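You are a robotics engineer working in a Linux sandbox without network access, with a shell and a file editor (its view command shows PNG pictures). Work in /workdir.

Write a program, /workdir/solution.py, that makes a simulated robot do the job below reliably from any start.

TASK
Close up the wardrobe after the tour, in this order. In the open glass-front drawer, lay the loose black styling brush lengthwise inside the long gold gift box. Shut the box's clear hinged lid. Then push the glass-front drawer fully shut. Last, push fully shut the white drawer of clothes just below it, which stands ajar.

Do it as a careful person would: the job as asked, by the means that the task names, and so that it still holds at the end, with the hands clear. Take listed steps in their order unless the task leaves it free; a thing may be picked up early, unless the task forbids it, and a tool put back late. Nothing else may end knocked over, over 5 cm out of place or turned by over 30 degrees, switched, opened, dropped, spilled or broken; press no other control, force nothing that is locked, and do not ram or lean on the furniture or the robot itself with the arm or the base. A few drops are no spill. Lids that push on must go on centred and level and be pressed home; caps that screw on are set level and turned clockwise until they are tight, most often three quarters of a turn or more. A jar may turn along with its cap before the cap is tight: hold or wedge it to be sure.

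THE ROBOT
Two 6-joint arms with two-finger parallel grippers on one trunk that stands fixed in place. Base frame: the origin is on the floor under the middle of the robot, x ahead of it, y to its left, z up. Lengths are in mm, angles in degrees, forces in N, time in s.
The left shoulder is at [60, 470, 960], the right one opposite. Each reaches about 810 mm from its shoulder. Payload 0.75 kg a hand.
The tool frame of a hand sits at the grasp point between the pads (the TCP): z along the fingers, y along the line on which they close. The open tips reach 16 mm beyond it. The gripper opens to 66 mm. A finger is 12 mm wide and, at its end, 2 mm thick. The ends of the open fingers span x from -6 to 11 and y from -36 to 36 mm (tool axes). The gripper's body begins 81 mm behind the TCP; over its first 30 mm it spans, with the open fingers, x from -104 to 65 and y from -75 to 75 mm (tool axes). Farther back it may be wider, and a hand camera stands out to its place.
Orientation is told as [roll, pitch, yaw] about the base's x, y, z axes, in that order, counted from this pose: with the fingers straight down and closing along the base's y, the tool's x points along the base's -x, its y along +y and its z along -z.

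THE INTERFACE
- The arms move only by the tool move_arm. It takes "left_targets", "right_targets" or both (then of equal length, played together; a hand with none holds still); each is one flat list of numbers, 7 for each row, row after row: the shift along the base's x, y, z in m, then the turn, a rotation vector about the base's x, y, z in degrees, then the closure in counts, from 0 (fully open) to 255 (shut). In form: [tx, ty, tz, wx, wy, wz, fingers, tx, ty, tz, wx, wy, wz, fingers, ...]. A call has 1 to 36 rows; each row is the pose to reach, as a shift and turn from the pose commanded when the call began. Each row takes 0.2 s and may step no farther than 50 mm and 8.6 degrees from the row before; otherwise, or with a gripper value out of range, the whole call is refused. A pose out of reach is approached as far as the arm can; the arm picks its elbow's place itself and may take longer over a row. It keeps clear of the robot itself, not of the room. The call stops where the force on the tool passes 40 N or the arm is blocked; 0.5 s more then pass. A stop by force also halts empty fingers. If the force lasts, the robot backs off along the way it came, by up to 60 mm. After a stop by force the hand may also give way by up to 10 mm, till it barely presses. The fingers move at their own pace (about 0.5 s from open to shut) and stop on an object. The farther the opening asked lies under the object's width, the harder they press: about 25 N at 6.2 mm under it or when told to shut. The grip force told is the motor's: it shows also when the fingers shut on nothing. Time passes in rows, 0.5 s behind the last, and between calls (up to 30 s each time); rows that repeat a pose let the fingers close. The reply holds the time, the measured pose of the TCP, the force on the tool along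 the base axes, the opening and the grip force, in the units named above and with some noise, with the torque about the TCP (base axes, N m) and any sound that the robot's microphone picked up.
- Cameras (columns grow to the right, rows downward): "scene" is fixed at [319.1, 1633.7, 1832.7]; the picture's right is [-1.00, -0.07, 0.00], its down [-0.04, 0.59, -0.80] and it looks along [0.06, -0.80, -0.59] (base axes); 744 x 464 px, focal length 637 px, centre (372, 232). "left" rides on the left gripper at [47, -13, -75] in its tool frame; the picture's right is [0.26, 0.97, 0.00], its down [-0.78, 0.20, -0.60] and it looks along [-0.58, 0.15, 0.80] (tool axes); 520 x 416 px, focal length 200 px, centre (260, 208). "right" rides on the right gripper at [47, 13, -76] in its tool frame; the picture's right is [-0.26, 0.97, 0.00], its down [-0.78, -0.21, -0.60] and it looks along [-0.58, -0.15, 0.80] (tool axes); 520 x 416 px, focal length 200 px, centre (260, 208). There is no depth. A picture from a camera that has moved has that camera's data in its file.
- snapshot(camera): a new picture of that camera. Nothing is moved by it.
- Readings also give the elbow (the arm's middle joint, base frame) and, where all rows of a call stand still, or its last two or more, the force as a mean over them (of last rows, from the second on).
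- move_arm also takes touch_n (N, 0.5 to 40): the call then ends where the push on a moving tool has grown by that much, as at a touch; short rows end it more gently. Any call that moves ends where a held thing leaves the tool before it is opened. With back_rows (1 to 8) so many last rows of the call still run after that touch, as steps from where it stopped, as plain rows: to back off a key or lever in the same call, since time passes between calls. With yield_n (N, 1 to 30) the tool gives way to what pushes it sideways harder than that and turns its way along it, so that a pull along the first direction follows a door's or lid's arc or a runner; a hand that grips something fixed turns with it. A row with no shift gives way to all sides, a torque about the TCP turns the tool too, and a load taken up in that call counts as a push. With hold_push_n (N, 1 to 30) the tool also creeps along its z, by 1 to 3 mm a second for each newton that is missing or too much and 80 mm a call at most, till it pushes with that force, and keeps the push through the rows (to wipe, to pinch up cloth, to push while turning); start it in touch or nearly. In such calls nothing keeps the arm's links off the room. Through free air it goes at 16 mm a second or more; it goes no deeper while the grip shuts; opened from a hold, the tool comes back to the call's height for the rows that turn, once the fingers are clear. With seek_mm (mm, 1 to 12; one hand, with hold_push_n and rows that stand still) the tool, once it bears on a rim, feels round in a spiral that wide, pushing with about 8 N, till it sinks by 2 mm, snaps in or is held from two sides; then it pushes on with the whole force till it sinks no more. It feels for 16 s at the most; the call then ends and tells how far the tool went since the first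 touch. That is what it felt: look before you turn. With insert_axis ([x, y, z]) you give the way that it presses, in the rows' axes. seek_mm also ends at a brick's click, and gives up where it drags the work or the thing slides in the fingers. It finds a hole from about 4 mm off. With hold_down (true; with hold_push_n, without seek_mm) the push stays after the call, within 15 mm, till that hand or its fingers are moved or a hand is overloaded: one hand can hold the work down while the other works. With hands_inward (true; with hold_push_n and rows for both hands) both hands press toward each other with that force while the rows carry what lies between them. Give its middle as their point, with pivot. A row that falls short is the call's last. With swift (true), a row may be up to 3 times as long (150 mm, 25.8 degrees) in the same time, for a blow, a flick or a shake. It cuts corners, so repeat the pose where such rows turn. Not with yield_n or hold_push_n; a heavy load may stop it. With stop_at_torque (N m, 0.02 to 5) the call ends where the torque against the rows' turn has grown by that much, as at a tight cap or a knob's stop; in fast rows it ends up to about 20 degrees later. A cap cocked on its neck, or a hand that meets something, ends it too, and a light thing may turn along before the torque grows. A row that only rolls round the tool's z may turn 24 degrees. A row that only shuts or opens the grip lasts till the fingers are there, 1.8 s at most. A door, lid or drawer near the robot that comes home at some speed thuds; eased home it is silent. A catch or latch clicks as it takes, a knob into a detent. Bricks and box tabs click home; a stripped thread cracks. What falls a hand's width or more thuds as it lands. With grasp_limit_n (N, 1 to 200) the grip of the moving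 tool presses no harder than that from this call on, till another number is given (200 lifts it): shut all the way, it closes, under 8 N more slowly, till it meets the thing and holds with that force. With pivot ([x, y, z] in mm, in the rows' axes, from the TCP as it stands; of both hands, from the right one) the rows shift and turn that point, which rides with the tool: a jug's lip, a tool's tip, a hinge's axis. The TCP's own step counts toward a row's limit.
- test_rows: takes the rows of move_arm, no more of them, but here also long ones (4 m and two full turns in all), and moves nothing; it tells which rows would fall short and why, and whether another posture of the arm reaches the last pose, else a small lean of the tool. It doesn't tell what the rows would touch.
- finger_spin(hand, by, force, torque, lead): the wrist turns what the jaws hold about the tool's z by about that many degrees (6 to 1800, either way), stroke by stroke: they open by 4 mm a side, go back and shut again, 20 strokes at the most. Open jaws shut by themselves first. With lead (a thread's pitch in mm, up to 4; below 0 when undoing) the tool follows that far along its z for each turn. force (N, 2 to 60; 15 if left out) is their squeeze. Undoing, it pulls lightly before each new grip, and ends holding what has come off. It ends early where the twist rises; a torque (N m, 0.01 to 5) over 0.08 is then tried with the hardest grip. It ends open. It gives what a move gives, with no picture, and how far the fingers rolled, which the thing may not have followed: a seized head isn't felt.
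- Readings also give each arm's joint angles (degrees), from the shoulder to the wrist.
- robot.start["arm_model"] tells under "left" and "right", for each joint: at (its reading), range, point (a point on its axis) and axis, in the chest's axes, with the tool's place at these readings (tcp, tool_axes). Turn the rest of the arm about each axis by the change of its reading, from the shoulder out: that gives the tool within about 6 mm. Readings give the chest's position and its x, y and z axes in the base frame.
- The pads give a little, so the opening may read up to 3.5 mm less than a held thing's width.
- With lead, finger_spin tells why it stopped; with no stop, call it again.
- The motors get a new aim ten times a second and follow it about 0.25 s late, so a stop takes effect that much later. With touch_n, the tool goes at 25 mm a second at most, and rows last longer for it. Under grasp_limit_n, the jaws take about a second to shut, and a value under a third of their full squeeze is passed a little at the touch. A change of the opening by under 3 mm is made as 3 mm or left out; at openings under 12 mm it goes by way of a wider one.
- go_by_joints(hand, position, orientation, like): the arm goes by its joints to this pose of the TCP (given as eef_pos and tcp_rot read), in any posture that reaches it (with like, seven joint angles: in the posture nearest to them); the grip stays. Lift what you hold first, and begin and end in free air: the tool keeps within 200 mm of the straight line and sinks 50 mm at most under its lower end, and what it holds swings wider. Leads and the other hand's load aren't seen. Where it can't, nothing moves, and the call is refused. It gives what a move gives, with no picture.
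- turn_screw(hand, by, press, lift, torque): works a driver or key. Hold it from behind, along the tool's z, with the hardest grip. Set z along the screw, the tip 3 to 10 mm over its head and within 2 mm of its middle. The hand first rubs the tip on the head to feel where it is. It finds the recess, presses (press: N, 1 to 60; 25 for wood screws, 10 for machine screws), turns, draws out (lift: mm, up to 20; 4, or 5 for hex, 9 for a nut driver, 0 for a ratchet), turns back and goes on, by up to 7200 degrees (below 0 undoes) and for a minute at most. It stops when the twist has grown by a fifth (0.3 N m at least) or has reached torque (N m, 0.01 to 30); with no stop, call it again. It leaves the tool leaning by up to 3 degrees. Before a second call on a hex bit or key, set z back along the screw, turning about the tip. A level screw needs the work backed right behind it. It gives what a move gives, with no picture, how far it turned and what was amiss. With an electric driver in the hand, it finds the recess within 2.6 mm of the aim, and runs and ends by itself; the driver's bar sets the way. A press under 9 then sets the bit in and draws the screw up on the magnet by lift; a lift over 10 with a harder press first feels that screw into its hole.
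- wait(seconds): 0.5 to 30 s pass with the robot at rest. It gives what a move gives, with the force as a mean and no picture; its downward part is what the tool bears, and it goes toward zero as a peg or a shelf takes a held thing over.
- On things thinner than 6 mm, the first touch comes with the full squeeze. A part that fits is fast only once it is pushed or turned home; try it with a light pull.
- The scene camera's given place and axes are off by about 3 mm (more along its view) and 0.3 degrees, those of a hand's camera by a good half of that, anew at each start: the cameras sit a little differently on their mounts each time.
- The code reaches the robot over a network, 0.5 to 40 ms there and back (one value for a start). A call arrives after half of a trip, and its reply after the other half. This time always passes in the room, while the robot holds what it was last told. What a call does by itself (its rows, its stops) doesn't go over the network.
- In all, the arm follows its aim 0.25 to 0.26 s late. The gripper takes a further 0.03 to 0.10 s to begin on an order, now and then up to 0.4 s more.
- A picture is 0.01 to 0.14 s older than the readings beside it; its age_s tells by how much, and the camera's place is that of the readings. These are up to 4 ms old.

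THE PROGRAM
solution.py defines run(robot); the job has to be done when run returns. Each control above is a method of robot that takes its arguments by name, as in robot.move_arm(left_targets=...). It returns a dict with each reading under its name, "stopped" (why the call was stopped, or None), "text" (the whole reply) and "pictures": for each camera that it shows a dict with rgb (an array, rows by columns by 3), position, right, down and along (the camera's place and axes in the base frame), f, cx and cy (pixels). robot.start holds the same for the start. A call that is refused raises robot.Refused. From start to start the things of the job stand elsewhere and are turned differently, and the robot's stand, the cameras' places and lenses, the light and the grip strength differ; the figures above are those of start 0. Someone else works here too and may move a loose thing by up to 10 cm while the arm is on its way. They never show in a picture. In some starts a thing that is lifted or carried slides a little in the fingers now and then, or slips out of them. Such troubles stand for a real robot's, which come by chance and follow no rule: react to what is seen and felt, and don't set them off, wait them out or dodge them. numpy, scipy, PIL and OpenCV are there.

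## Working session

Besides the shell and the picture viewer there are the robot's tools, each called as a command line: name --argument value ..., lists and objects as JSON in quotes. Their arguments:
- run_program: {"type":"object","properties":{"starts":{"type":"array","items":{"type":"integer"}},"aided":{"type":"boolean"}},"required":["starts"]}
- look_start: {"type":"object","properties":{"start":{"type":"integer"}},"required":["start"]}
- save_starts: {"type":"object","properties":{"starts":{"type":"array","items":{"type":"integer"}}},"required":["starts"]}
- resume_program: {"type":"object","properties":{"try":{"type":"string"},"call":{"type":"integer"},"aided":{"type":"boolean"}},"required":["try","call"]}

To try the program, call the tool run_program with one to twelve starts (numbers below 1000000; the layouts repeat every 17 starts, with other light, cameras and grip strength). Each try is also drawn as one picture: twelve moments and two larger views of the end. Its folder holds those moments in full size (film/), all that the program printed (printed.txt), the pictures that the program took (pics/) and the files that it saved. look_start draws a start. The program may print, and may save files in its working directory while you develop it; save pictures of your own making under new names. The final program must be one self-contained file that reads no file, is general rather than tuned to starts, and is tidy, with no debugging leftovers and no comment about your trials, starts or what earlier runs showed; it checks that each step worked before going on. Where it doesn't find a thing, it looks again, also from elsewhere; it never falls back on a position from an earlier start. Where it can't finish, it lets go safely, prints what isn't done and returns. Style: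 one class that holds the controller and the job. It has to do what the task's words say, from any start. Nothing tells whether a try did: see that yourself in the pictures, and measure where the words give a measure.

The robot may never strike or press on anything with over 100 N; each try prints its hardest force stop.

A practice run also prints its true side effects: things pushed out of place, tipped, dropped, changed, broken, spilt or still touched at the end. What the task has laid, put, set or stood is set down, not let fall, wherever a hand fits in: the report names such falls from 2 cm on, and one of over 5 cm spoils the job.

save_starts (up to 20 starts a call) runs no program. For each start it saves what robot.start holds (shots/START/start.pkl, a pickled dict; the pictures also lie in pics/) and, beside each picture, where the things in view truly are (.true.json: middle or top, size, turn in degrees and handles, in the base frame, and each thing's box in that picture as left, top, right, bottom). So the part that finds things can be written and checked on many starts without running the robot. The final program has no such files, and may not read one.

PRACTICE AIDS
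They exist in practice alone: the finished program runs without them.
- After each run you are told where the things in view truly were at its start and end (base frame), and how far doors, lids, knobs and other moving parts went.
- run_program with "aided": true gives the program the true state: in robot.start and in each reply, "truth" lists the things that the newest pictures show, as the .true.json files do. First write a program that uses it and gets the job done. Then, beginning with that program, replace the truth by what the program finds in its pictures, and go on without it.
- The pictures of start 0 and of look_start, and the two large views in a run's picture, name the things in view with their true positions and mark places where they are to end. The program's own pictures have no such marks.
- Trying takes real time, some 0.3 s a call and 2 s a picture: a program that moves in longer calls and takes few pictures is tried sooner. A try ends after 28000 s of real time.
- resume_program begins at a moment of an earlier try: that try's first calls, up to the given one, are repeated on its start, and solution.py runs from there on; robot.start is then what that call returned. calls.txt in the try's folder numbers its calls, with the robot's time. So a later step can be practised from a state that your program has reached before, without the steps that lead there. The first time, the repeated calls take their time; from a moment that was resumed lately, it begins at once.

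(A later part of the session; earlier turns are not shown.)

View /workdir/v.png

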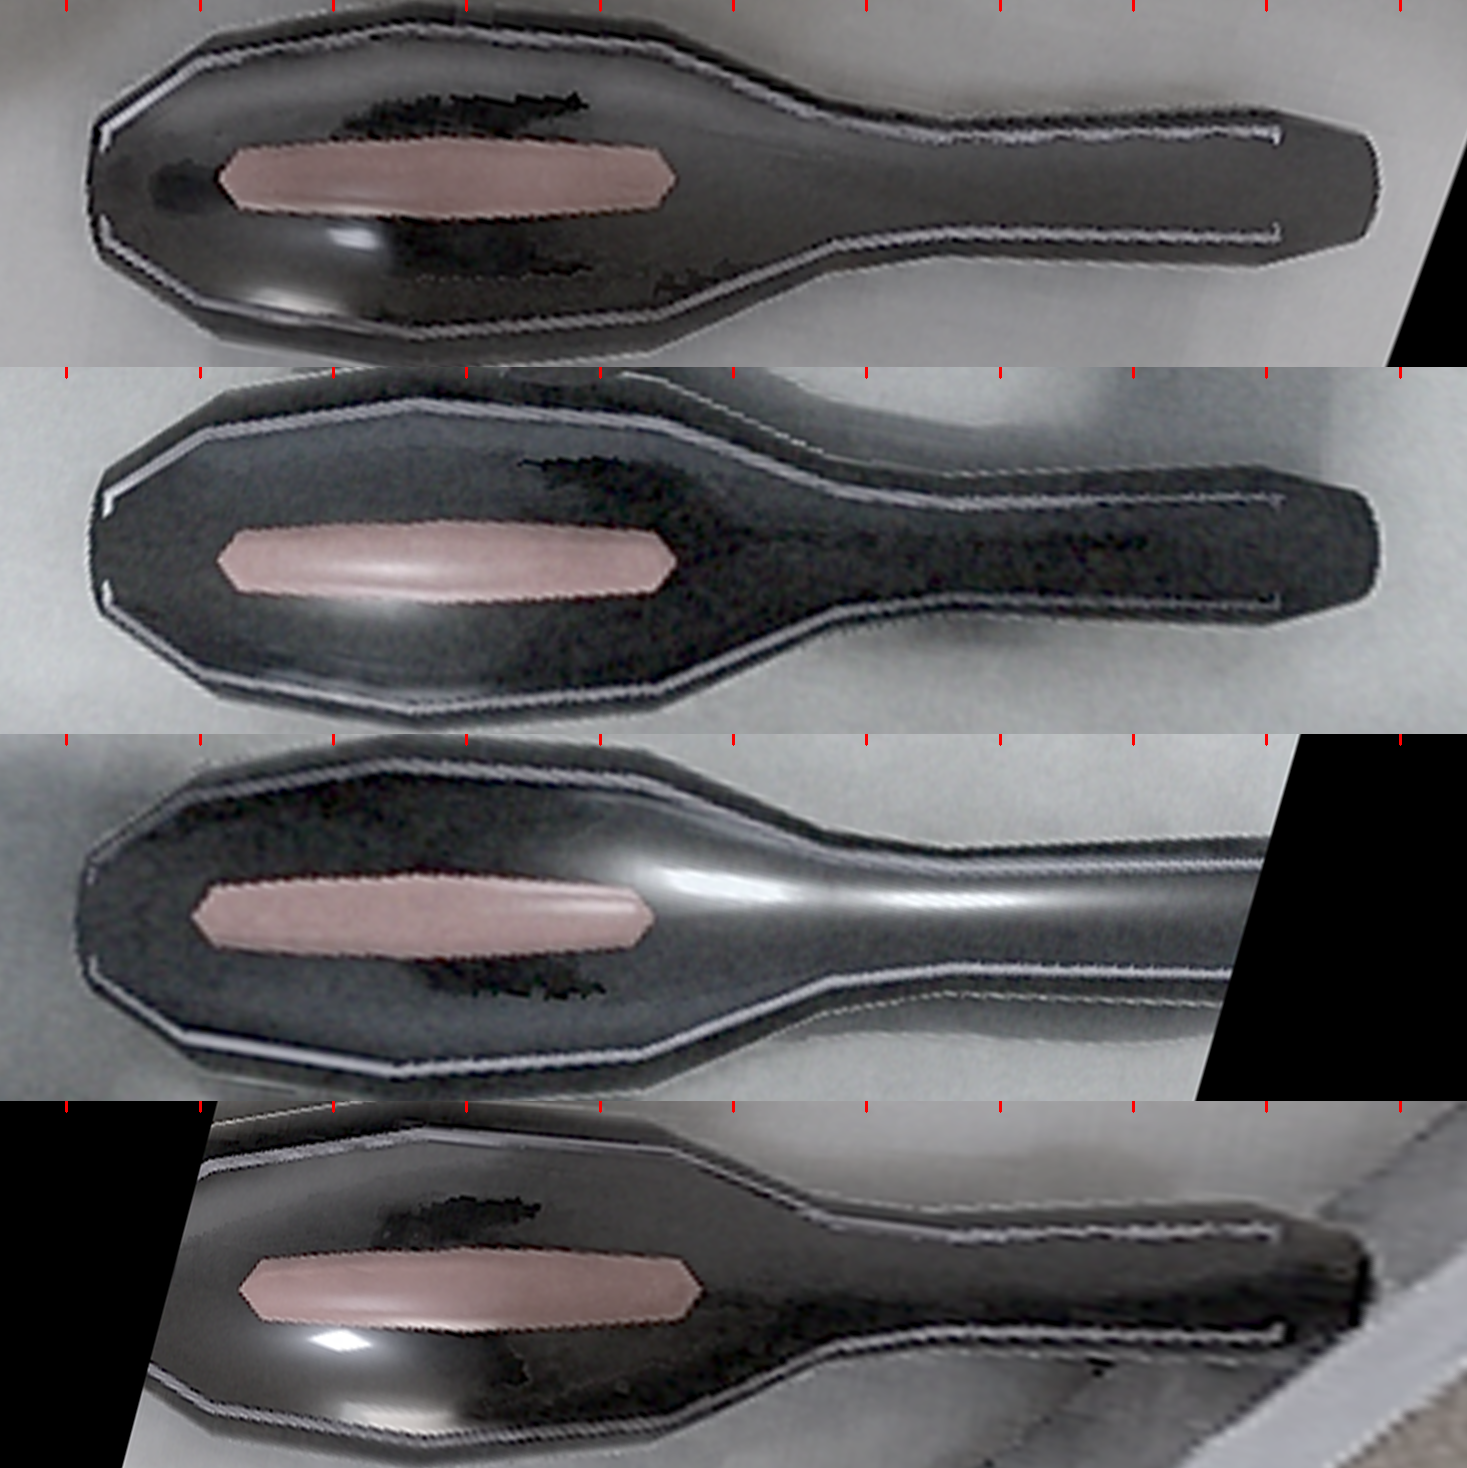

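```bash
cd /workdir && ls && cat mk.sh && wc -l head.py body.py dev.py && cat head.py
```

```text
an1.py
ba.py
ba_box.py
body.py
body_v1.py
dev.py
exp1.py
exp2.py
exp3.py
exp4.py
exp5.py
exp6.py
exp7.py
f1.py
f2.py
f3.py
fr.py
geo.py
head.py
head_v1.py
hz.py
kin.py
lg.sh
lib0.py
lib1.py
mk.sh
mont.py
off.py
pics
pv.py
runs
shots
solution.py
start0
summ.py
t1.py
tv.py
v.png
view
vis.py
vw.py
x1.py
zoom.py
cat head.py body.py dev.py $1 > solution.py
  146 head.py
  785 body.py
   66 dev.py
  997 total
"""Lays the styling brush in the gift box, shuts the box's lid and pushes both drawers home.

Poses are 4 x 4 matrices in mm. Unless named otherwise they are given in the drawer's frame: x (u) points into
the wardrobe from the glass front, y (v) runs along the glass to the left, z is the height over the room's floor.
"""
import itertools

import cv2
import numpy as np
from numpy.linalg import inv, norm


def twist(values):
    """Pose from a shift and a rotation vector in degrees."""
    T = np.eye(4)
    T[:3, 3] = values[:3]
    T[:3, :3] = cv2.Rodrigues(np.radians(np.array(values[3:], float)))[0]
    return T


def frame(position=(0, 0, 0), **turns):
    """Pose at a position, turned about its own axes in the order named."""
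    T = twist([*position, 0, 0, 0])
    for axis, angle in turns.items():
        T = T @ twist([0, 0, 0, *np.eye(3)['xyz'.index(axis)] * angle])
    return T


def rotvec(T):
    return np.degrees(cv2.Rodrigues(np.ascontiguousarray(T[:3, :3]))[0].ravel())


def step_between(a, b):
    """Shift and rotation vector, in the outer axes, that take pose a to pose b."""
    return np.r_[b[:3, 3] - a[:3, 3], rotvec(b[:3, :3] @ a[:3, :3].T)]


def stepped(T, step):
    moved = twist([0, 0, 0, *step[3:]]) @ T
    moved[:3, 3] = T[:3, 3] + step[:3]
    return moved


def raised(T, by):
    return frame((0, 0, by)) @ T


def at_height(T, z):
    return raised(T, z - T[2, 3])


def carry(T, points):
    return np.asarray(points, float) @ T[:3, :3].T + T[:3, 3]


def yaw_of(T):
    return np.degrees(np.arctan2(T[1, 0], T[0, 0]))


def outline(stations):
    """Closed outline from one of its two mirrored halves."""
    half = np.array(stations, float)
    return np.vstack([half * (1, -1, 1), half[::-1], half[:1] * (1, -1, 1)])


def edge(corners, channel, side, spacing=8.0, weight=1.0):
    """Samples along a polyline: point, tangent, way to the side where the channel is high, channel, weight."""
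    rows = []
    for a, b in zip(np.array(corners[:-1], float), np.array(corners[1:], float)):
        count = max(1, round(norm(b - a) / spacing))
        tangent = (b - a) / norm(b - a)
        high = side * np.cross(tangent, (0, 0, 1))
        rows += [[*(a + (b - a) * (i + 0.5) / count), *tangent, *high, channel, weight] for i in range(count)]
    return np.array(rows)


# Picture channels.
LIGHT, GOLD, PINK, TEAL, YELLOW = range(5)
EDGE_BIAS = np.array([0.0, 0.0, 0.0, 0.0, 0.0])

# The wardrobe.
FLOOR = 686.0
GLASS_TOP = 838.0
CABINET = 362.0
LOW_DRAWER_TOP = 644.0
LOW_DRAWER_FRONT = 273.0
BOX_CORNER_V = -334.0
FAR = 2000.0
OBSTACLES = np.array([
    [(-FAR, -FAR, 0), (3, FAR, GLASS_TOP)],
    [(0, -FAR, 0), (14, FAR, 722)],
    [(0, -FAR, 0), (FAR, FAR, FLOOR - 10)],
    [(CABINET, -FAR, 0), (FAR, FAR, FAR)],
    [(0, -FAR, 0), (FAR, -450, 812)],
    [(188, -FAR, 0), (FAR, 0, 772)],
    [(188, 0, 0), (FAR, FAR, 762)],
    [(225, 100, 0), (FAR, FAR, 803)],
    [(140, 225, 0), (FAR, FAR, 732)],
    [(0, 355, 0), (FAR, FAR, 772)]])

# The box: origin in the middle of its rim, x toward the hinge.
RIM = 748.0
BOX_FLOOR = -42.0
HINGE = np.array([47.0, 0.0, 1.0])
LID = 94.0
BOX_ROOM_U = 98.0
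BOX_EDGES = np.vstack(
    [edge([(44 * s, -105 * s, 0), (44 * s, 105 * s, 0)], GOLD, 1) for s in (-1, 1)]
    + [edge([(40 * s, 107 * s, 0), (-40 * s, 107 * s, 0)], LIGHT, 1, 10, 0.5) for s in (-1, 1)]
    + [edge([(a + s, 109 * s, 0), (a - s, 109 * s, 0)], GOLD, -1, weight=3) for a in (-45.5, 46) for s in (-1, 1)])

# The brush: origin in its middle, x from the head to the handle.
BRUSH_HALF_HEIGHT = 19.0
BRUSH_GRIP = (-19.0, 0.0, 6.0)
BRUSH_OUTLINE = outline([(-99, 5, 6), (-93, 13, 6), (-82, 21, 6), (-66, 26, 6), (-48, 28, 6), (-30, 28, 6), (-12, 25, 6),
                         (2, 19, 6), (15, 14, 6), (33, 11, 6), (60, 11.5, 6), (82, 12, 6), (99, 8, 6)])
STRIPE = outline([(-81, 3, 15), (-72, 5.5, 17), (-48, 6, 19), (-24, 5.5, 18), (-15, 3, 17)])
BRUSH_EDGES = np.vstack([edge(BRUSH_OUTLINE, LIGHT, 1, 6), edge(STRIPE, PINK, -1, 5)])

# The hand, in its tool frame.
DOWN = frame(y=180)
OPEN = 66.0
WRIST = 200.0
FINGER = np.array([(x, y, z) for z, thick, xs in ((16, 2, (-3, 7)), (-7, 11, (-12, 10)), (-30, 20, (-22, 14)),
                                                  (-52, 24, (-31, 24)), (-81, 24, (-31, 24)))
                   for x in xs for y in (0, thick)], float)
BODY = np.array(
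    [(x, y, z) for x in (-27, 22) for y in range(-75, 76, 15) for z in (-81, -94, -107)]
    + [(x, y, z) for x, z in ((47, -71), (65, -81), (57, -95)) for y in (-28, 0, 28)]
    + [(x, y, z) for x, z in ((-50, -84), (-75, -87), (-102, -90), (-111, -114), (-90, -135)) for y in (-21, 21)]
    + [(x, y, z) for x in (-35, 35) for y in (-35, 35) for z in (-140, -170, -200)], float)

# The arm.
JOINTS = [0, 1, 3, 4, 5, 6]
JOINT_FRICTION = np.array([0.17, 0.95, 0.52, 0.23, 0.27, 0.17])
JOINT_MARGIN = np.array([10, 3, 8, 20, 6, 8])
MAX_STRETCH = 568.0
MIN_WRIST_BEND = 16.0
TRAVEL_HEIGHT = 890.0
REST = {'left': frame((290, 430, 1020)) @ DOWN, 'right': frame((270, -400, 1020)) @ DOWN}


class Unfinished(Exception):
    """A step of the job could not be done."""
```

```bash
cd /workdir && sed -n 1,420p body.py
```

```text
class WardrobeJob:
    def __init__(self, robot):
        self.robot = robot
        self.reading = robot.start
        chest = np.array(robot.start['chest position'])
        self.chains = {}
        for hand in REST:
            model = robot.start['arm_model'][hand]
            axes = np.array(model['axis'])[JOINTS]
            tool = frame(model['tcp'] + chest)
            tool[:3, :3] = np.array(model['tool_axes']).T
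            self.chains[hand] = dict(
                at=np.array(model['at'])[JOINTS], limits=np.array(model['range'])[JOINTS],
                points=np.array(model['point'])[JOINTS] + chest, axes=axes / norm(axes, axis=1, keepdims=True),
                tool=twist([*tool[:3, 3], *rotvec(tool)]))
        self.slack = {hand: np.zeros(6) for hand in REST}
        self.opening = {hand: OPEN for hand in REST}
        self.offset = {hand: np.eye(4) for hand in REST}
        self.located = {hand: False for hand in REST}
        self.drawer = np.eye(4)
        self.anchored = self.clicked = False
        self.box = self.brush = self.held = None

    # ---------------------------------------------------------------- kinematics

    def forward(self, hand, q):
        """Tool pose in the base frame, and its Jacobian per degree."""
        chain = self.chains[hand]
        T, axes, points = np.eye(4), [], []
        for axis, point, angle in zip(chain['axes'], chain['points'], q - chain['at']):
            axes.append(T[:3, :3] @ axis)
            points.append(carry(T, point))
            link = twist([0, 0, 0, *axis * angle])
            link[:3, 3] = point - link[:3, :3] @ point
            T = T @ link
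        T = T @ chain['tool']
        return T, np.vstack([np.radians(np.cross(axes, T[:3, 3] - points)).T, np.transpose(axes)])

    def solve(self, hand, goal, q):
        q = np.array(q, float)
        for _ in range(30):
            T, J = self.forward(hand, q)
            miss = step_between(T, goal)
            if np.abs(miss).max() < 0.01:
                break
            change = np.linalg.solve(J.T @ J + 1e-3 * np.eye(6), J.T @ miss)
            q += change * min(1, 20 / np.abs(change).max())
        return q

    def wrist_from_shoulder(self, hand, goal):
        return carry(self.drawer @ goal, (0, 0, -WRIST)) - self.chains[hand]['points'][1]

    def posture(self, hand, goal):
        """Elbow-up joint angles for a goal."""
        way = self.wrist_from_shoulder(hand, goal)
        goal = self.drawer @ goal
        q = np.array([np.degrees(np.arctan2(way[1], way[0])) * self.chains[hand]['axes'][0, 2], 30, 90, 0, 60, 0])
        T, J = self.forward(hand, q)
        q[5] = yaw_of(inv(T) @ goal) * (J[3:, 5] @ T[:3, 2])
        q = self.solve(hand, goal, q)
        if abs((q[3] + 180) % 360 - 180) > 90:
            q = q * (1, 1, 1, 1, -1, 1) + (0, 0, 0, 180, 0, 180)
        return (q + 180) % 360 - 180

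    def reaches(self, hand, *goals, stretch=MAX_STRETCH, bend=1):
        """Whether the arm gets to all goals, off full stretch and its joints' ends, the wrist bent down (1) or up (-1)."""
        low, high = self.chains[hand]['limits'].T
        return (all(norm(self.wrist_from_shoulder(hand, goal)) < stretch for goal in goals)
                and all(((low + JOINT_MARGIN < q) & (q < high - JOINT_MARGIN)).all() and q[4] * bend > MIN_WRIST_BEND
                        for q in (self.posture(hand, goal) for goal in goals)))

    @staticmethod
    def fingers(opening):
        return [(FINGER + (0, opening / 2, 0)) * (1, side, 1) for side in (-1, 1)]

    def clearance(self, goal, opening=OPEN, with_box=True):
        """Least distance from the hand at a goal to the drawer and what is kept in it."""
        points = carry(goal, np.vstack([BODY, *self.fingers(opening)]))
        blocks = OBSTACLES
        if with_box:
            u, v = self.box[:2, 3]
            blocks = np.vstack([blocks, [[(u - 50, v - 112, 0), (u + 50, v + 112, RIM)],
                                         [(u + 50, v - 112, 0), (u + 110, v + 112, 850)]]])
        beyond = np.maximum(blocks[:, None, 0] - points, points - blocks[:, None, 1])
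        return (norm(np.maximum(beyond, 0), axis=2) + np.minimum(beyond.max(2), 0)).min()

    # ---------------------------------------------------------------- motion

    def read_pose(self, hand):
        roll, pitch, yaw = self.reading[hand + '_tcp_rot']
        return frame(self.reading[hand + '_eef_pos'], z=yaw, y=pitch, x=roll) @ DOWN

    def tool(self, hand):
        """Where the tool is, corrected by what its camera last saw."""
        return inv(self.drawer) @ self.read_pose(hand) @ self.offset[hand]

    def joints(self, hand):
        return self.solve(hand, self.read_pose(hand), np.array(self.reading[hand + '_joint angles'])[JOINTS])

    def send(self, hand, steps, **options):
        closure = round(255 * (1 - np.clip(self.opening[hand] / OPEN, 0, 1)))
        rows = [float(value) for step in steps for value in (*step[:3] / 1000, *step[3:], closure)]
        self.reading = self.robot.move_arm(**{hand + '_targets': rows}, **options)
        self.clicked |= any(line.startswith('heard') and 'click' in line for line in self.reading['text'].splitlines())
        return not self.reading['stopped']

    def move(self, hand, *goals, speed=150, **options):
        """Straight moves through the goals, each joint led by its friction. False if the move was stopped."""
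        path = [self.read_pose(hand)]
        for goal in goals:
            start = path[-1]
            step = step_between(start, self.drawer @ goal @ inv(self.offset[hand]))
            count = int(max(1, np.ceil(norm(step[:3]) * 5 / speed), np.ceil(norm(step[3:]) / 6.5)))
            path += [stepped(start, step * (i + 1) / count) for i in range(count)]
        for first in range(1, len(path), 24):
            q = before = self.joints(hand)
            slack = self.slack[hand]
            aims = [self.forward(hand, q + slack)[0]]
            for pose in path[first:first + 24]:
                after = self.solve(hand, pose, q)
                q, slack = after, np.clip(slack + 12 * (after - q), -JOINT_FRICTION, JOINT_FRICTION)
                last = aims[-1]
                step = step_between(last, self.forward(hand, q + slack)[0])
                count = int(max(1, np.ceil(norm(step[:3]) / 48), np.ceil(norm(step[3:]) / 8.3)))
                aims += [stepped(last, step * (i + 1) / count) for i in range(count)]
            if not self.send(hand, [step_between(aims[0], aim) for aim in aims[1:37]], **options):
                self.slack[hand] = np.zeros(6)
                return False
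            now = self.joints(hand)
            self.slack[hand] = np.where(np.abs(now - before) > 0.4, slack,
                                        np.clip(q + slack - now, -JOINT_FRICTION, JOINT_FRICTION))
        return True

    def settle(self, hand, goal, within=1.5, speed=150):
        """Moves to a goal and corrects until the readings agree with it. False if the way is blocked."""
        stops = 0
        for _ in range(5):
            stops += not self.move(hand, goal, speed=speed)
            miss = norm(step_between(self.tool(hand), goal)[:3])
            if miss < within or stops == 2:
                break
        return miss < within + 4

    def travel(self, hand, goal, within=5.0, height=TRAVEL_HEIGHT):
        """Rises, crosses over to a goal, turning the way that the joints allow, and settles there."""
        self.offset[hand], self.located[hand] = np.eye(4), False
        for _ in range(3):
            start = at_height(self.tool(hand), max(self.tool(hand)[2, 3], height))
            end = at_height(goal, max(goal[2, 3], height))
            q0, q1 = self.joints(hand), self.posture(hand, end)
            q0 = self.solve(hand, self.drawer @ start, q0)
            path = [start] if self.tool(hand)[2, 3] < height - 5 else []
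            for share in np.linspace(0, 1, 2 + int(np.abs(q1 - q0).max() / 45))[1:]:
                pose = inv(self.drawer) @ self.forward(hand, q0 + share * (q1 - q0))[0]
                pose[:3, 3] = start[:3, 3] + share * (end - start)[:3, 3]
                path.append(pose)
            if self.move(hand, *path, speed=200):
                break
        return norm(step_between(self.tool(hand), goal)[:3]) < within or self.settle(hand, goal, within)

    def swing(self, hand, goal):
        """Goes to a goal by the joints, which lets the wrist bend over to its other side."""
        pose = self.drawer @ goal @ inv(DOWN)
        angles = np.degrees([np.arctan2(pose[2, 1], pose[2, 2]), -np.arcsin(pose[2, 0]), np.arctan2(pose[1, 0], pose[0, 0])])
        after = self.posture(hand, goal)
        self.reading = self.robot.go_by_joints(hand=hand, position=pose[:3, 3].tolist(), orientation=angles.tolist(),
                                               like=np.insert(after, 2, 0).tolist())
        self.slack[hand] = np.clip(after - self.joints(hand), -JOINT_FRICTION, JOINT_FRICTION)

    def grip(self, hand, opening):
        self.opening[hand] = opening
        self.send(hand, [np.zeros(6)] * 3)
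        return self.reading[hand + '_width']

    def rest(self, hand):
        if norm(self.read_pose(hand)[:3, 3] - REST[hand][:3, 3]) > 60:
            self.travel(hand, inv(self.drawer) @ REST[hand], within=25)

    def take_turn(self, hand):
        """Gets the other hand out of this one's way."""
        self.rest('left' if hand == 'right' else 'right')

    # ---------------------------------------------------------------- seeing

    @staticmethod
    def channels(rgb):
        """Brightness and colour measures, freed from the camera's exposure and colour cast."""
        picture = rgb.astype(np.float32) + 4
        colours = picture[::4, ::4].reshape(-1, 3)
        level = colours.mean(1)
        colours = colours[(level >= np.percentile(level[level < 250], 40)) & (level < 250)]
        tints = np.log(colours / colours.mean(1, keepdims=True))
        cast = np.median(tints, 0)
        for radius in (0.12, 0.06, 0.04):
            near = np.abs(tints - cast).max(1) < radius
            cast = tints[near].mean(0) if near.any() else cast
        picture *= 130 / np.percentile(level, 85) / np.exp(cast)
        r, g, b = cv2.GaussianBlur(picture, (0, 0), 0.7).transpose(2, 0, 1)
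        grey = (r + g + b) / 3
        light = np.log(grey + 10)
        yellow = 2.5 * (np.minimum(r, 1.1 * g) - b) / (grey + 60)
        pink = 5 * (r - g - np.abs(g - b) / 2) / (grey + 40)
        return [light, yellow + 0.5 * light, pink, np.clip((g - r) / (grey + 40), -0.04, 0.1), yellow]

    def look(self, camera):
        """A new picture, with the camera's pose; a hand's own fingers are blanked."""
        picture = self.robot.snapshot(camera=camera)['pictures'][camera]
        pose = frame(picture['position'])
        pose[:3, :3] = np.transpose([picture['right'], picture['down'], picture['along']])
        view = dict(maps=self.channels(picture['rgb']), camera=inv(self.drawer) @ pose,
                    f=picture['f'], centre=np.array([picture['cx'], picture['cy']]))
        if camera in REST:
            view['camera'] = self.tool(camera) @ inv(self.read_pose(camera)) @ pose
            for finger in self.fingers(self.reading[camera + '_width']):
                view = self.hide(view, carry(self.tool(camera), finger))
        return view

    @staticmethod
    def project(view, points, shift=np.eye(4)):
        local = carry(inv(shift @ view['camera']), points)
        return view['centre'] + view['f'] * local[..., :2] / np.maximum(local[..., 2:], 1e-3)

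    @staticmethod
    def sample(image, pixels):
        """Values at pixels; not a number outside the picture and where it is blanked."""
        where = np.clip(pixels, -9, 9999).astype(np.float32).reshape(-1, pixels.shape[-2], 2) - 0.5
        return cv2.remap(image, where, None, cv2.INTER_LINEAR, borderValue=np.nan).reshape(pixels.shape[:-1])

    @staticmethod
    def hide(view, points):
        """The view with a convex body blanked."""
        local = carry(inv(view['camera']), points)
        front, behind = local[local[:, 2] > 5], local[local[:, 2] <= 5]
        local = np.vstack([front] + [a + (b - a) * (a[2] - 5) / (a[2] - b[2]) for a in front for b in behind])
        mask = np.zeros(view['maps'][LIGHT].shape, np.uint8)
        if len(local):
            corners = view['centre'] + view['f'] * local[:, :2] / local[:, 2:]
            cv2.fillConvexPoly(mask, cv2.convexHull(corners.astype(np.int32)), 1)
        mask = cv2.dilate(mask, np.ones((7, 7), np.uint8)) > 0
        return dict(view, maps=[np.where(mask, np.nan, image).astype(np.float32) for image in view['maps']])

    def search(self, view, edges, centre, span, yaws, cell=2.0, gap=3.0):
        """Best level pose of an edge model round a point, and its score from 0 to 1."""
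        pad = int((norm(edges[:, :2], axis=1).max() + 10) / cell)
        half = (np.array(span) / cell).astype(int)
        us, vs = (c + cell * np.arange(-h - pad, h + pad + 1) for c, h in zip(centre, half))
        kinds, flat = edges[:, 9].astype(int), {}
        for kind in set(kinds):
            grid = np.stack(np.meshgrid(us, vs, [centre[2] + edges[kinds == kind, 2].mean()], indexing='ij'), -1)
            flat[kind] = cv2.GaussianBlur(self.sample(view['maps'][kind], self.project(view, grid[:, :, 0])), (3, 3), 0.7)
        n, m = 2 * half + 1
        best, score = None, -np.inf
        for yaw in yaws:
            high, low = (np.round(carry(frame(z=yaw), edges[:, :3] + side * gap * edges[:, 6:9])[:, :2] / cell).astype(int) + pad
                         for side in (1, -1))
            total = np.zeros((n, m), np.float32)
            for (a, b), (c, d), kind in zip(high, low, kinds):
                total += np.nan_to_num(np.clip(flat[kind][a:a + n, b:b + m] - flat[kind][c:c + n, d:d + m], -0.4, 0.6))
            i, j = np.unravel_index(total.argmax(), total.shape)
            if total[i, j] > score:
                best, score = frame((us[i + pad], vs[j + pad], centre[2]), z=yaw), total[i, j]
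        return best, score / len(edges) / 0.6

    def find_glass(self, view, centre, span, yaws, length):
        """The greenish top edge of the glass: its pose, its contrast and the outermost points seen of it."""
        us, vs = np.arange(-span - 8, span + 8.5), np.arange(-length, length + 1, 4.0)
        grid = np.stack(np.meshgrid(us, vs, [0.0], indexing='ij'), -1)[:, :, 0]
        best = None, 0.0, ()
        for yaw in yaws:
            T = frame((*centre, GLASS_TOP), z=yaw)
            teal = self.sample(view['maps'][TEAL], self.project(view, carry(T, grid)))
            strips = teal[16:], teal[8:-8], teal[:-16]
            seen = np.isfinite(sum(strips))
            inner, line, outer = (np.where(seen, strip, 0).sum(1) / np.maximum(seen.sum(1), 25) for strip in strips)
            ridge = np.minimum(line - np.maximum(inner, outer), line + 0.01) * np.minimum(seen.sum(1) / 50, 1) ** 0.5
            ridge = np.convolve(ridge, np.ones(5) / 5, 'same')
            i = ridge.argmax()
            if ridge[i] > best[1] and seen[i].any():
                best = T @ frame((us[i + 8], 0, 0)), ridge[i], carry(T, grid[i + 8][seen[i]][[0, -1]])
        return best

    def sample_edges(self, view, edges, pixels):
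        """Each edge sample's own channel at its pixels, which lie along the last axis but one."""
        kinds, values = edges[:, 9].astype(int), np.zeros(pixels.shape[:-1])
        for kind in set(kinds):
            values[..., kinds == kind] = self.sample(view['maps'][kind], pixels[..., kinds == kind, :])
        return values

    def shake(self, view, edges, pose, spread):
        """Tries poses round a rough one, in an ever smaller cloud, and returns the one that matches best."""
        random = np.random.default_rng(0)
        pixel = norm(view['camera'][:3, 3] - pose[:3, 3]) / view['f']
        middle, cloud = np.zeros(6), np.diag(spread)
        for gap in (5, 4, 3, 3, 2.5, 2):
            sides = edges[:, :3] + np.array([1, -1])[:, None, None] * gap * pixel * edges[:, 6:9]
            steps = middle + random.standard_normal((700, len(cloud))) @ cloud
            points = sides + steps[:, None, None, :3] + np.cross(np.radians(steps[:, None, None, 3:]), sides)
            high, low = self.sample_edges(view, edges, self.project(view, carry(pose, points))).transpose(1, 0, 2)
            contrast = np.clip(high - low, -0.3, 0.5)
            seen = np.maximum(np.isfinite(contrast) @ edges[:, 10], 0.3 * edges[:, 10].sum())
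            score = np.nan_to_num(contrast) @ edges[:, 10] / seen - 0.003 * ((steps / spread) ** 2).sum(1)
            best = steps[np.argsort(-score)[:25]]
            middle, cloud = best.mean(0), (best - best.mean(0)) * 0.25
        return pose @ twist(middle)

    def match_edges(self, view, edges, pixels, normals, reach):
        """How far along its normal each edge sample's step lies in the picture, and how strong it is."""
        offsets = np.arange(-reach - 2, reach + 2.1, 0.5)
        profile = self.sample_edges(view, edges, pixels + offsets[:, None, None] * normals).T
        rise = np.nan_to_num(profile[:, 6:] + profile[:, 5:-1] - profile[:, 1:-5] - profile[:, :-6]) / 2
        offsets = offsets[3:-3]
        peak = (rise * np.exp(-0.3 * (offsets / reach) ** 2))[:, 1:-1].argmax(1) + 1
        a, b, c = (rise[np.arange(len(edges)), peak + k] for k in (-1, 0, 1))
        between = 0.25 * np.clip((a - c) / np.minimum(a - 2 * b + c, -1e-6), -1, 1)
        return offsets[peak] + between + EDGE_BIAS[edges[:, 9].astype(int)], np.clip((b - 0.08) / 0.25, 0, 1)

    def fit(self, view, edges, coarse, expected, spread, pivot=np.eye(4), camera_spread=np.zeros(6), glass=()):
        """Refines a thing's pose and the camera's together, each within its spread (mm and degrees).

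        Returns the camera's correction, the thing's pose and the share of its edges that the picture bears out."""
        sigma = np.r_[camera_spread, spread]
        free = np.diag(sigma)[sigma > 0]
        x = np.zeros(len(free))
        eye = view['camera'][:3, 3]

        def poses(x):
            steps = x @ free
            return pivot @ twist(steps[:6]) @ inv(pivot), expected @ twist(steps[6:])

        def pixels(shift, thing, by=0):
            return self.project(view, carry(thing, edges[:, :3] + by), shift)

        def misses(x):
            shift, thing = poses(x)
            (u, _, z), rays = carry(shift, eye), (np.reshape(glass, (-1, 3)) - eye) @ shift[:3, :3].T
            past_glass = (-u * rays[:, 2] - (GLASS_TOP - z) * rays[:, 0]) / np.hypot(rays[:, 0], rays[:, 2])
            return np.r_[((pixels(shift, thing) - targets) * normals).sum(1) * seen, past_glass]

        for reach in (0, 6, 4, 3, 2, 2):
            placed = poses(x) if reach else (np.eye(4), coarse)
            targets = pixels(*placed)
            along = pixels(*placed, edges[:, 3:6]) - targets
            normals = along[:, ::-1] * (1, -1) / (norm(along, axis=1, keepdims=True) + 1e-9)
            normals *= np.sign(((pixels(*placed, edges[:, 6:9]) - targets) * normals).sum(1, keepdims=True))
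            seen = np.isfinite(self.sample(view['maps'][LIGHT], targets))
            found, strength = self.match_edges(view, edges, targets, normals, reach) if reach else (np.zeros(len(edges)), 0.1)
            targets = targets + found[:, None] * normals
            for _ in range(4):
                miss = misses(x)
                J = np.stack([misses(x + 1e-3 * e) - miss for e in np.eye(len(x))], 1) * 1e3
                weight = np.r_[edges[:, 10] * strength * seen, np.ones(len(glass))] / 2
                if reach:
                    weight /= (1 + (miss / (0.6 * reach)) ** 2) ** 2
                x -= np.linalg.solve(J.T @ (weight[:, None] * J) + np.eye(len(x)), J.T @ (weight * miss) + x)
        good = seen & (strength > 0.3) & (np.abs(miss[:len(edges)]) < 1.5)
        view['dbg'] = (pixels(*poses(x)), targets, seen, good, miss, normals, strength, glass)  # DEV
        return *poses(x), good.sum() / max(seen.sum(), 0.4 * len(edges))

    def locate(self, hand, view, edges, expected, centre, span, yaws):
        """Finds a thing on the drawer's floor with a hand's camera and corrects that hand's pose. None if not seen."""
        coarse, score = self.search(view, edges, centre, span, yaws)
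        if score < 0.1:
            return None
        _, contrast, glass = self.find_glass(view, (0, view['camera'][1, 3]), 30, np.arange(-9, 9.1), 200)
        glass = glass if contrast > 0.02 else ()
        moved = step_between(expected, coarse)
        if self.located[hand] and norm(moved[:2]) < 12 and abs(moved[5]) < 8:
            spread, camera_spread = [2, 2, 0, 0, 0, 1], [3, 3, 3, 1.2, 1.2, 1.2]
        else:
            expected, spread, camera_spread = coarse, [30, 30, 0, 0, 0, 10], [6, 6, 6, 2.5, 2.5, 2.5]
        tool = self.tool(hand)
        shift, thing, share = self.fit(view, edges, coarse, expected, spread, tool @ frame((0, 0, -150)), camera_spread, glass)
        if share < 0.5:
            return None
        self.offset[hand] = self.offset[hand] @ inv(tool) @ shift @ tool
        self.located[hand] = True
        view['camera'] = shift @ view['camera']
        return thing

    def see_box(self, hand, view=None, near=False):
        """Looks for the box in all the room that it has, or only near where it was."""
        view = view or self.look(hand)
        centre, span = (self.box[:3, 3], (25, 30)) if near else ((100, self.box[1, 3], RIM), (55, 110))
        box = self.locate(hand, view, BOX_EDGES, self.box, centre, span, yaw_of(self.box) + np.arange(-1, 1.1, 0.125) * (12 if near else 24))
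        if box is not None:
            self.box = box
        return box is not None

    def see_brush(self, hand, span=(110, 130)):
        brush = self.locate(hand, self.look(hand), BRUSH_EDGES, self.brush, self.brush[:3, 3], span, np.arange(0, 360, 5))
        if brush is not None:
            self.brush = brush
        return brush is not None

    def see_held(self, hand):
        """Measures how the brush sits in the hand. Returns the view without the brush, or None if it is gone."""
        view, tool = self.look(hand), self.tool(hand)
        if self.reading[hand + '_width'] < 15:
            self.held = None
            return None
        _, brush, share = self.fit(view, BRUSH_EDGES, tool @ self.held, tool @ self.held, [5, 2, 3, 3, 1, 3])
        self.held = inv(tool) @ brush
        for part in (BRUSH_OUTLINE[:, 0] <= 15, BRUSH_OUTLINE[:, 0] >= 15):
            view = self.hide(view, carry(brush, np.vstack([BRUSH_OUTLINE[part] + (0, 0, dz) for dz in (-14, 6)])))
        return view

    # ---------------------------------------------------------------- finding the drawer and the box

    def survey(self):
        view = self.look('scene')
        glass, contrast, _ = self.find_glass(view, (280, 250), 130, np.arange(-14, 14.1, 0.5), 420)
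        self.drawer = at_height(glass, 0)
        view['camera'] = inv(self.drawer) @ view['camera']
        self.box, score = self.search(view, BOX_EDGES, (100, -250, RIM), (70, 300), range(-9, 10, 3))
        self.brush, score = self.search(view, BRUSH_EDGES, (105, self.box[1, 3] + 400, FLOOR + BRUSH_HALF_HEIGHT), (80, 250), range(0, 360, 6))
        self.anchor()

    def anchor(self):
        """Slides the drawer's frame along the glass, so that the box stands in the drawer's corner."""
        along = frame((0, self.box[1, 3] - BOX_CORNER_V, 0))
```

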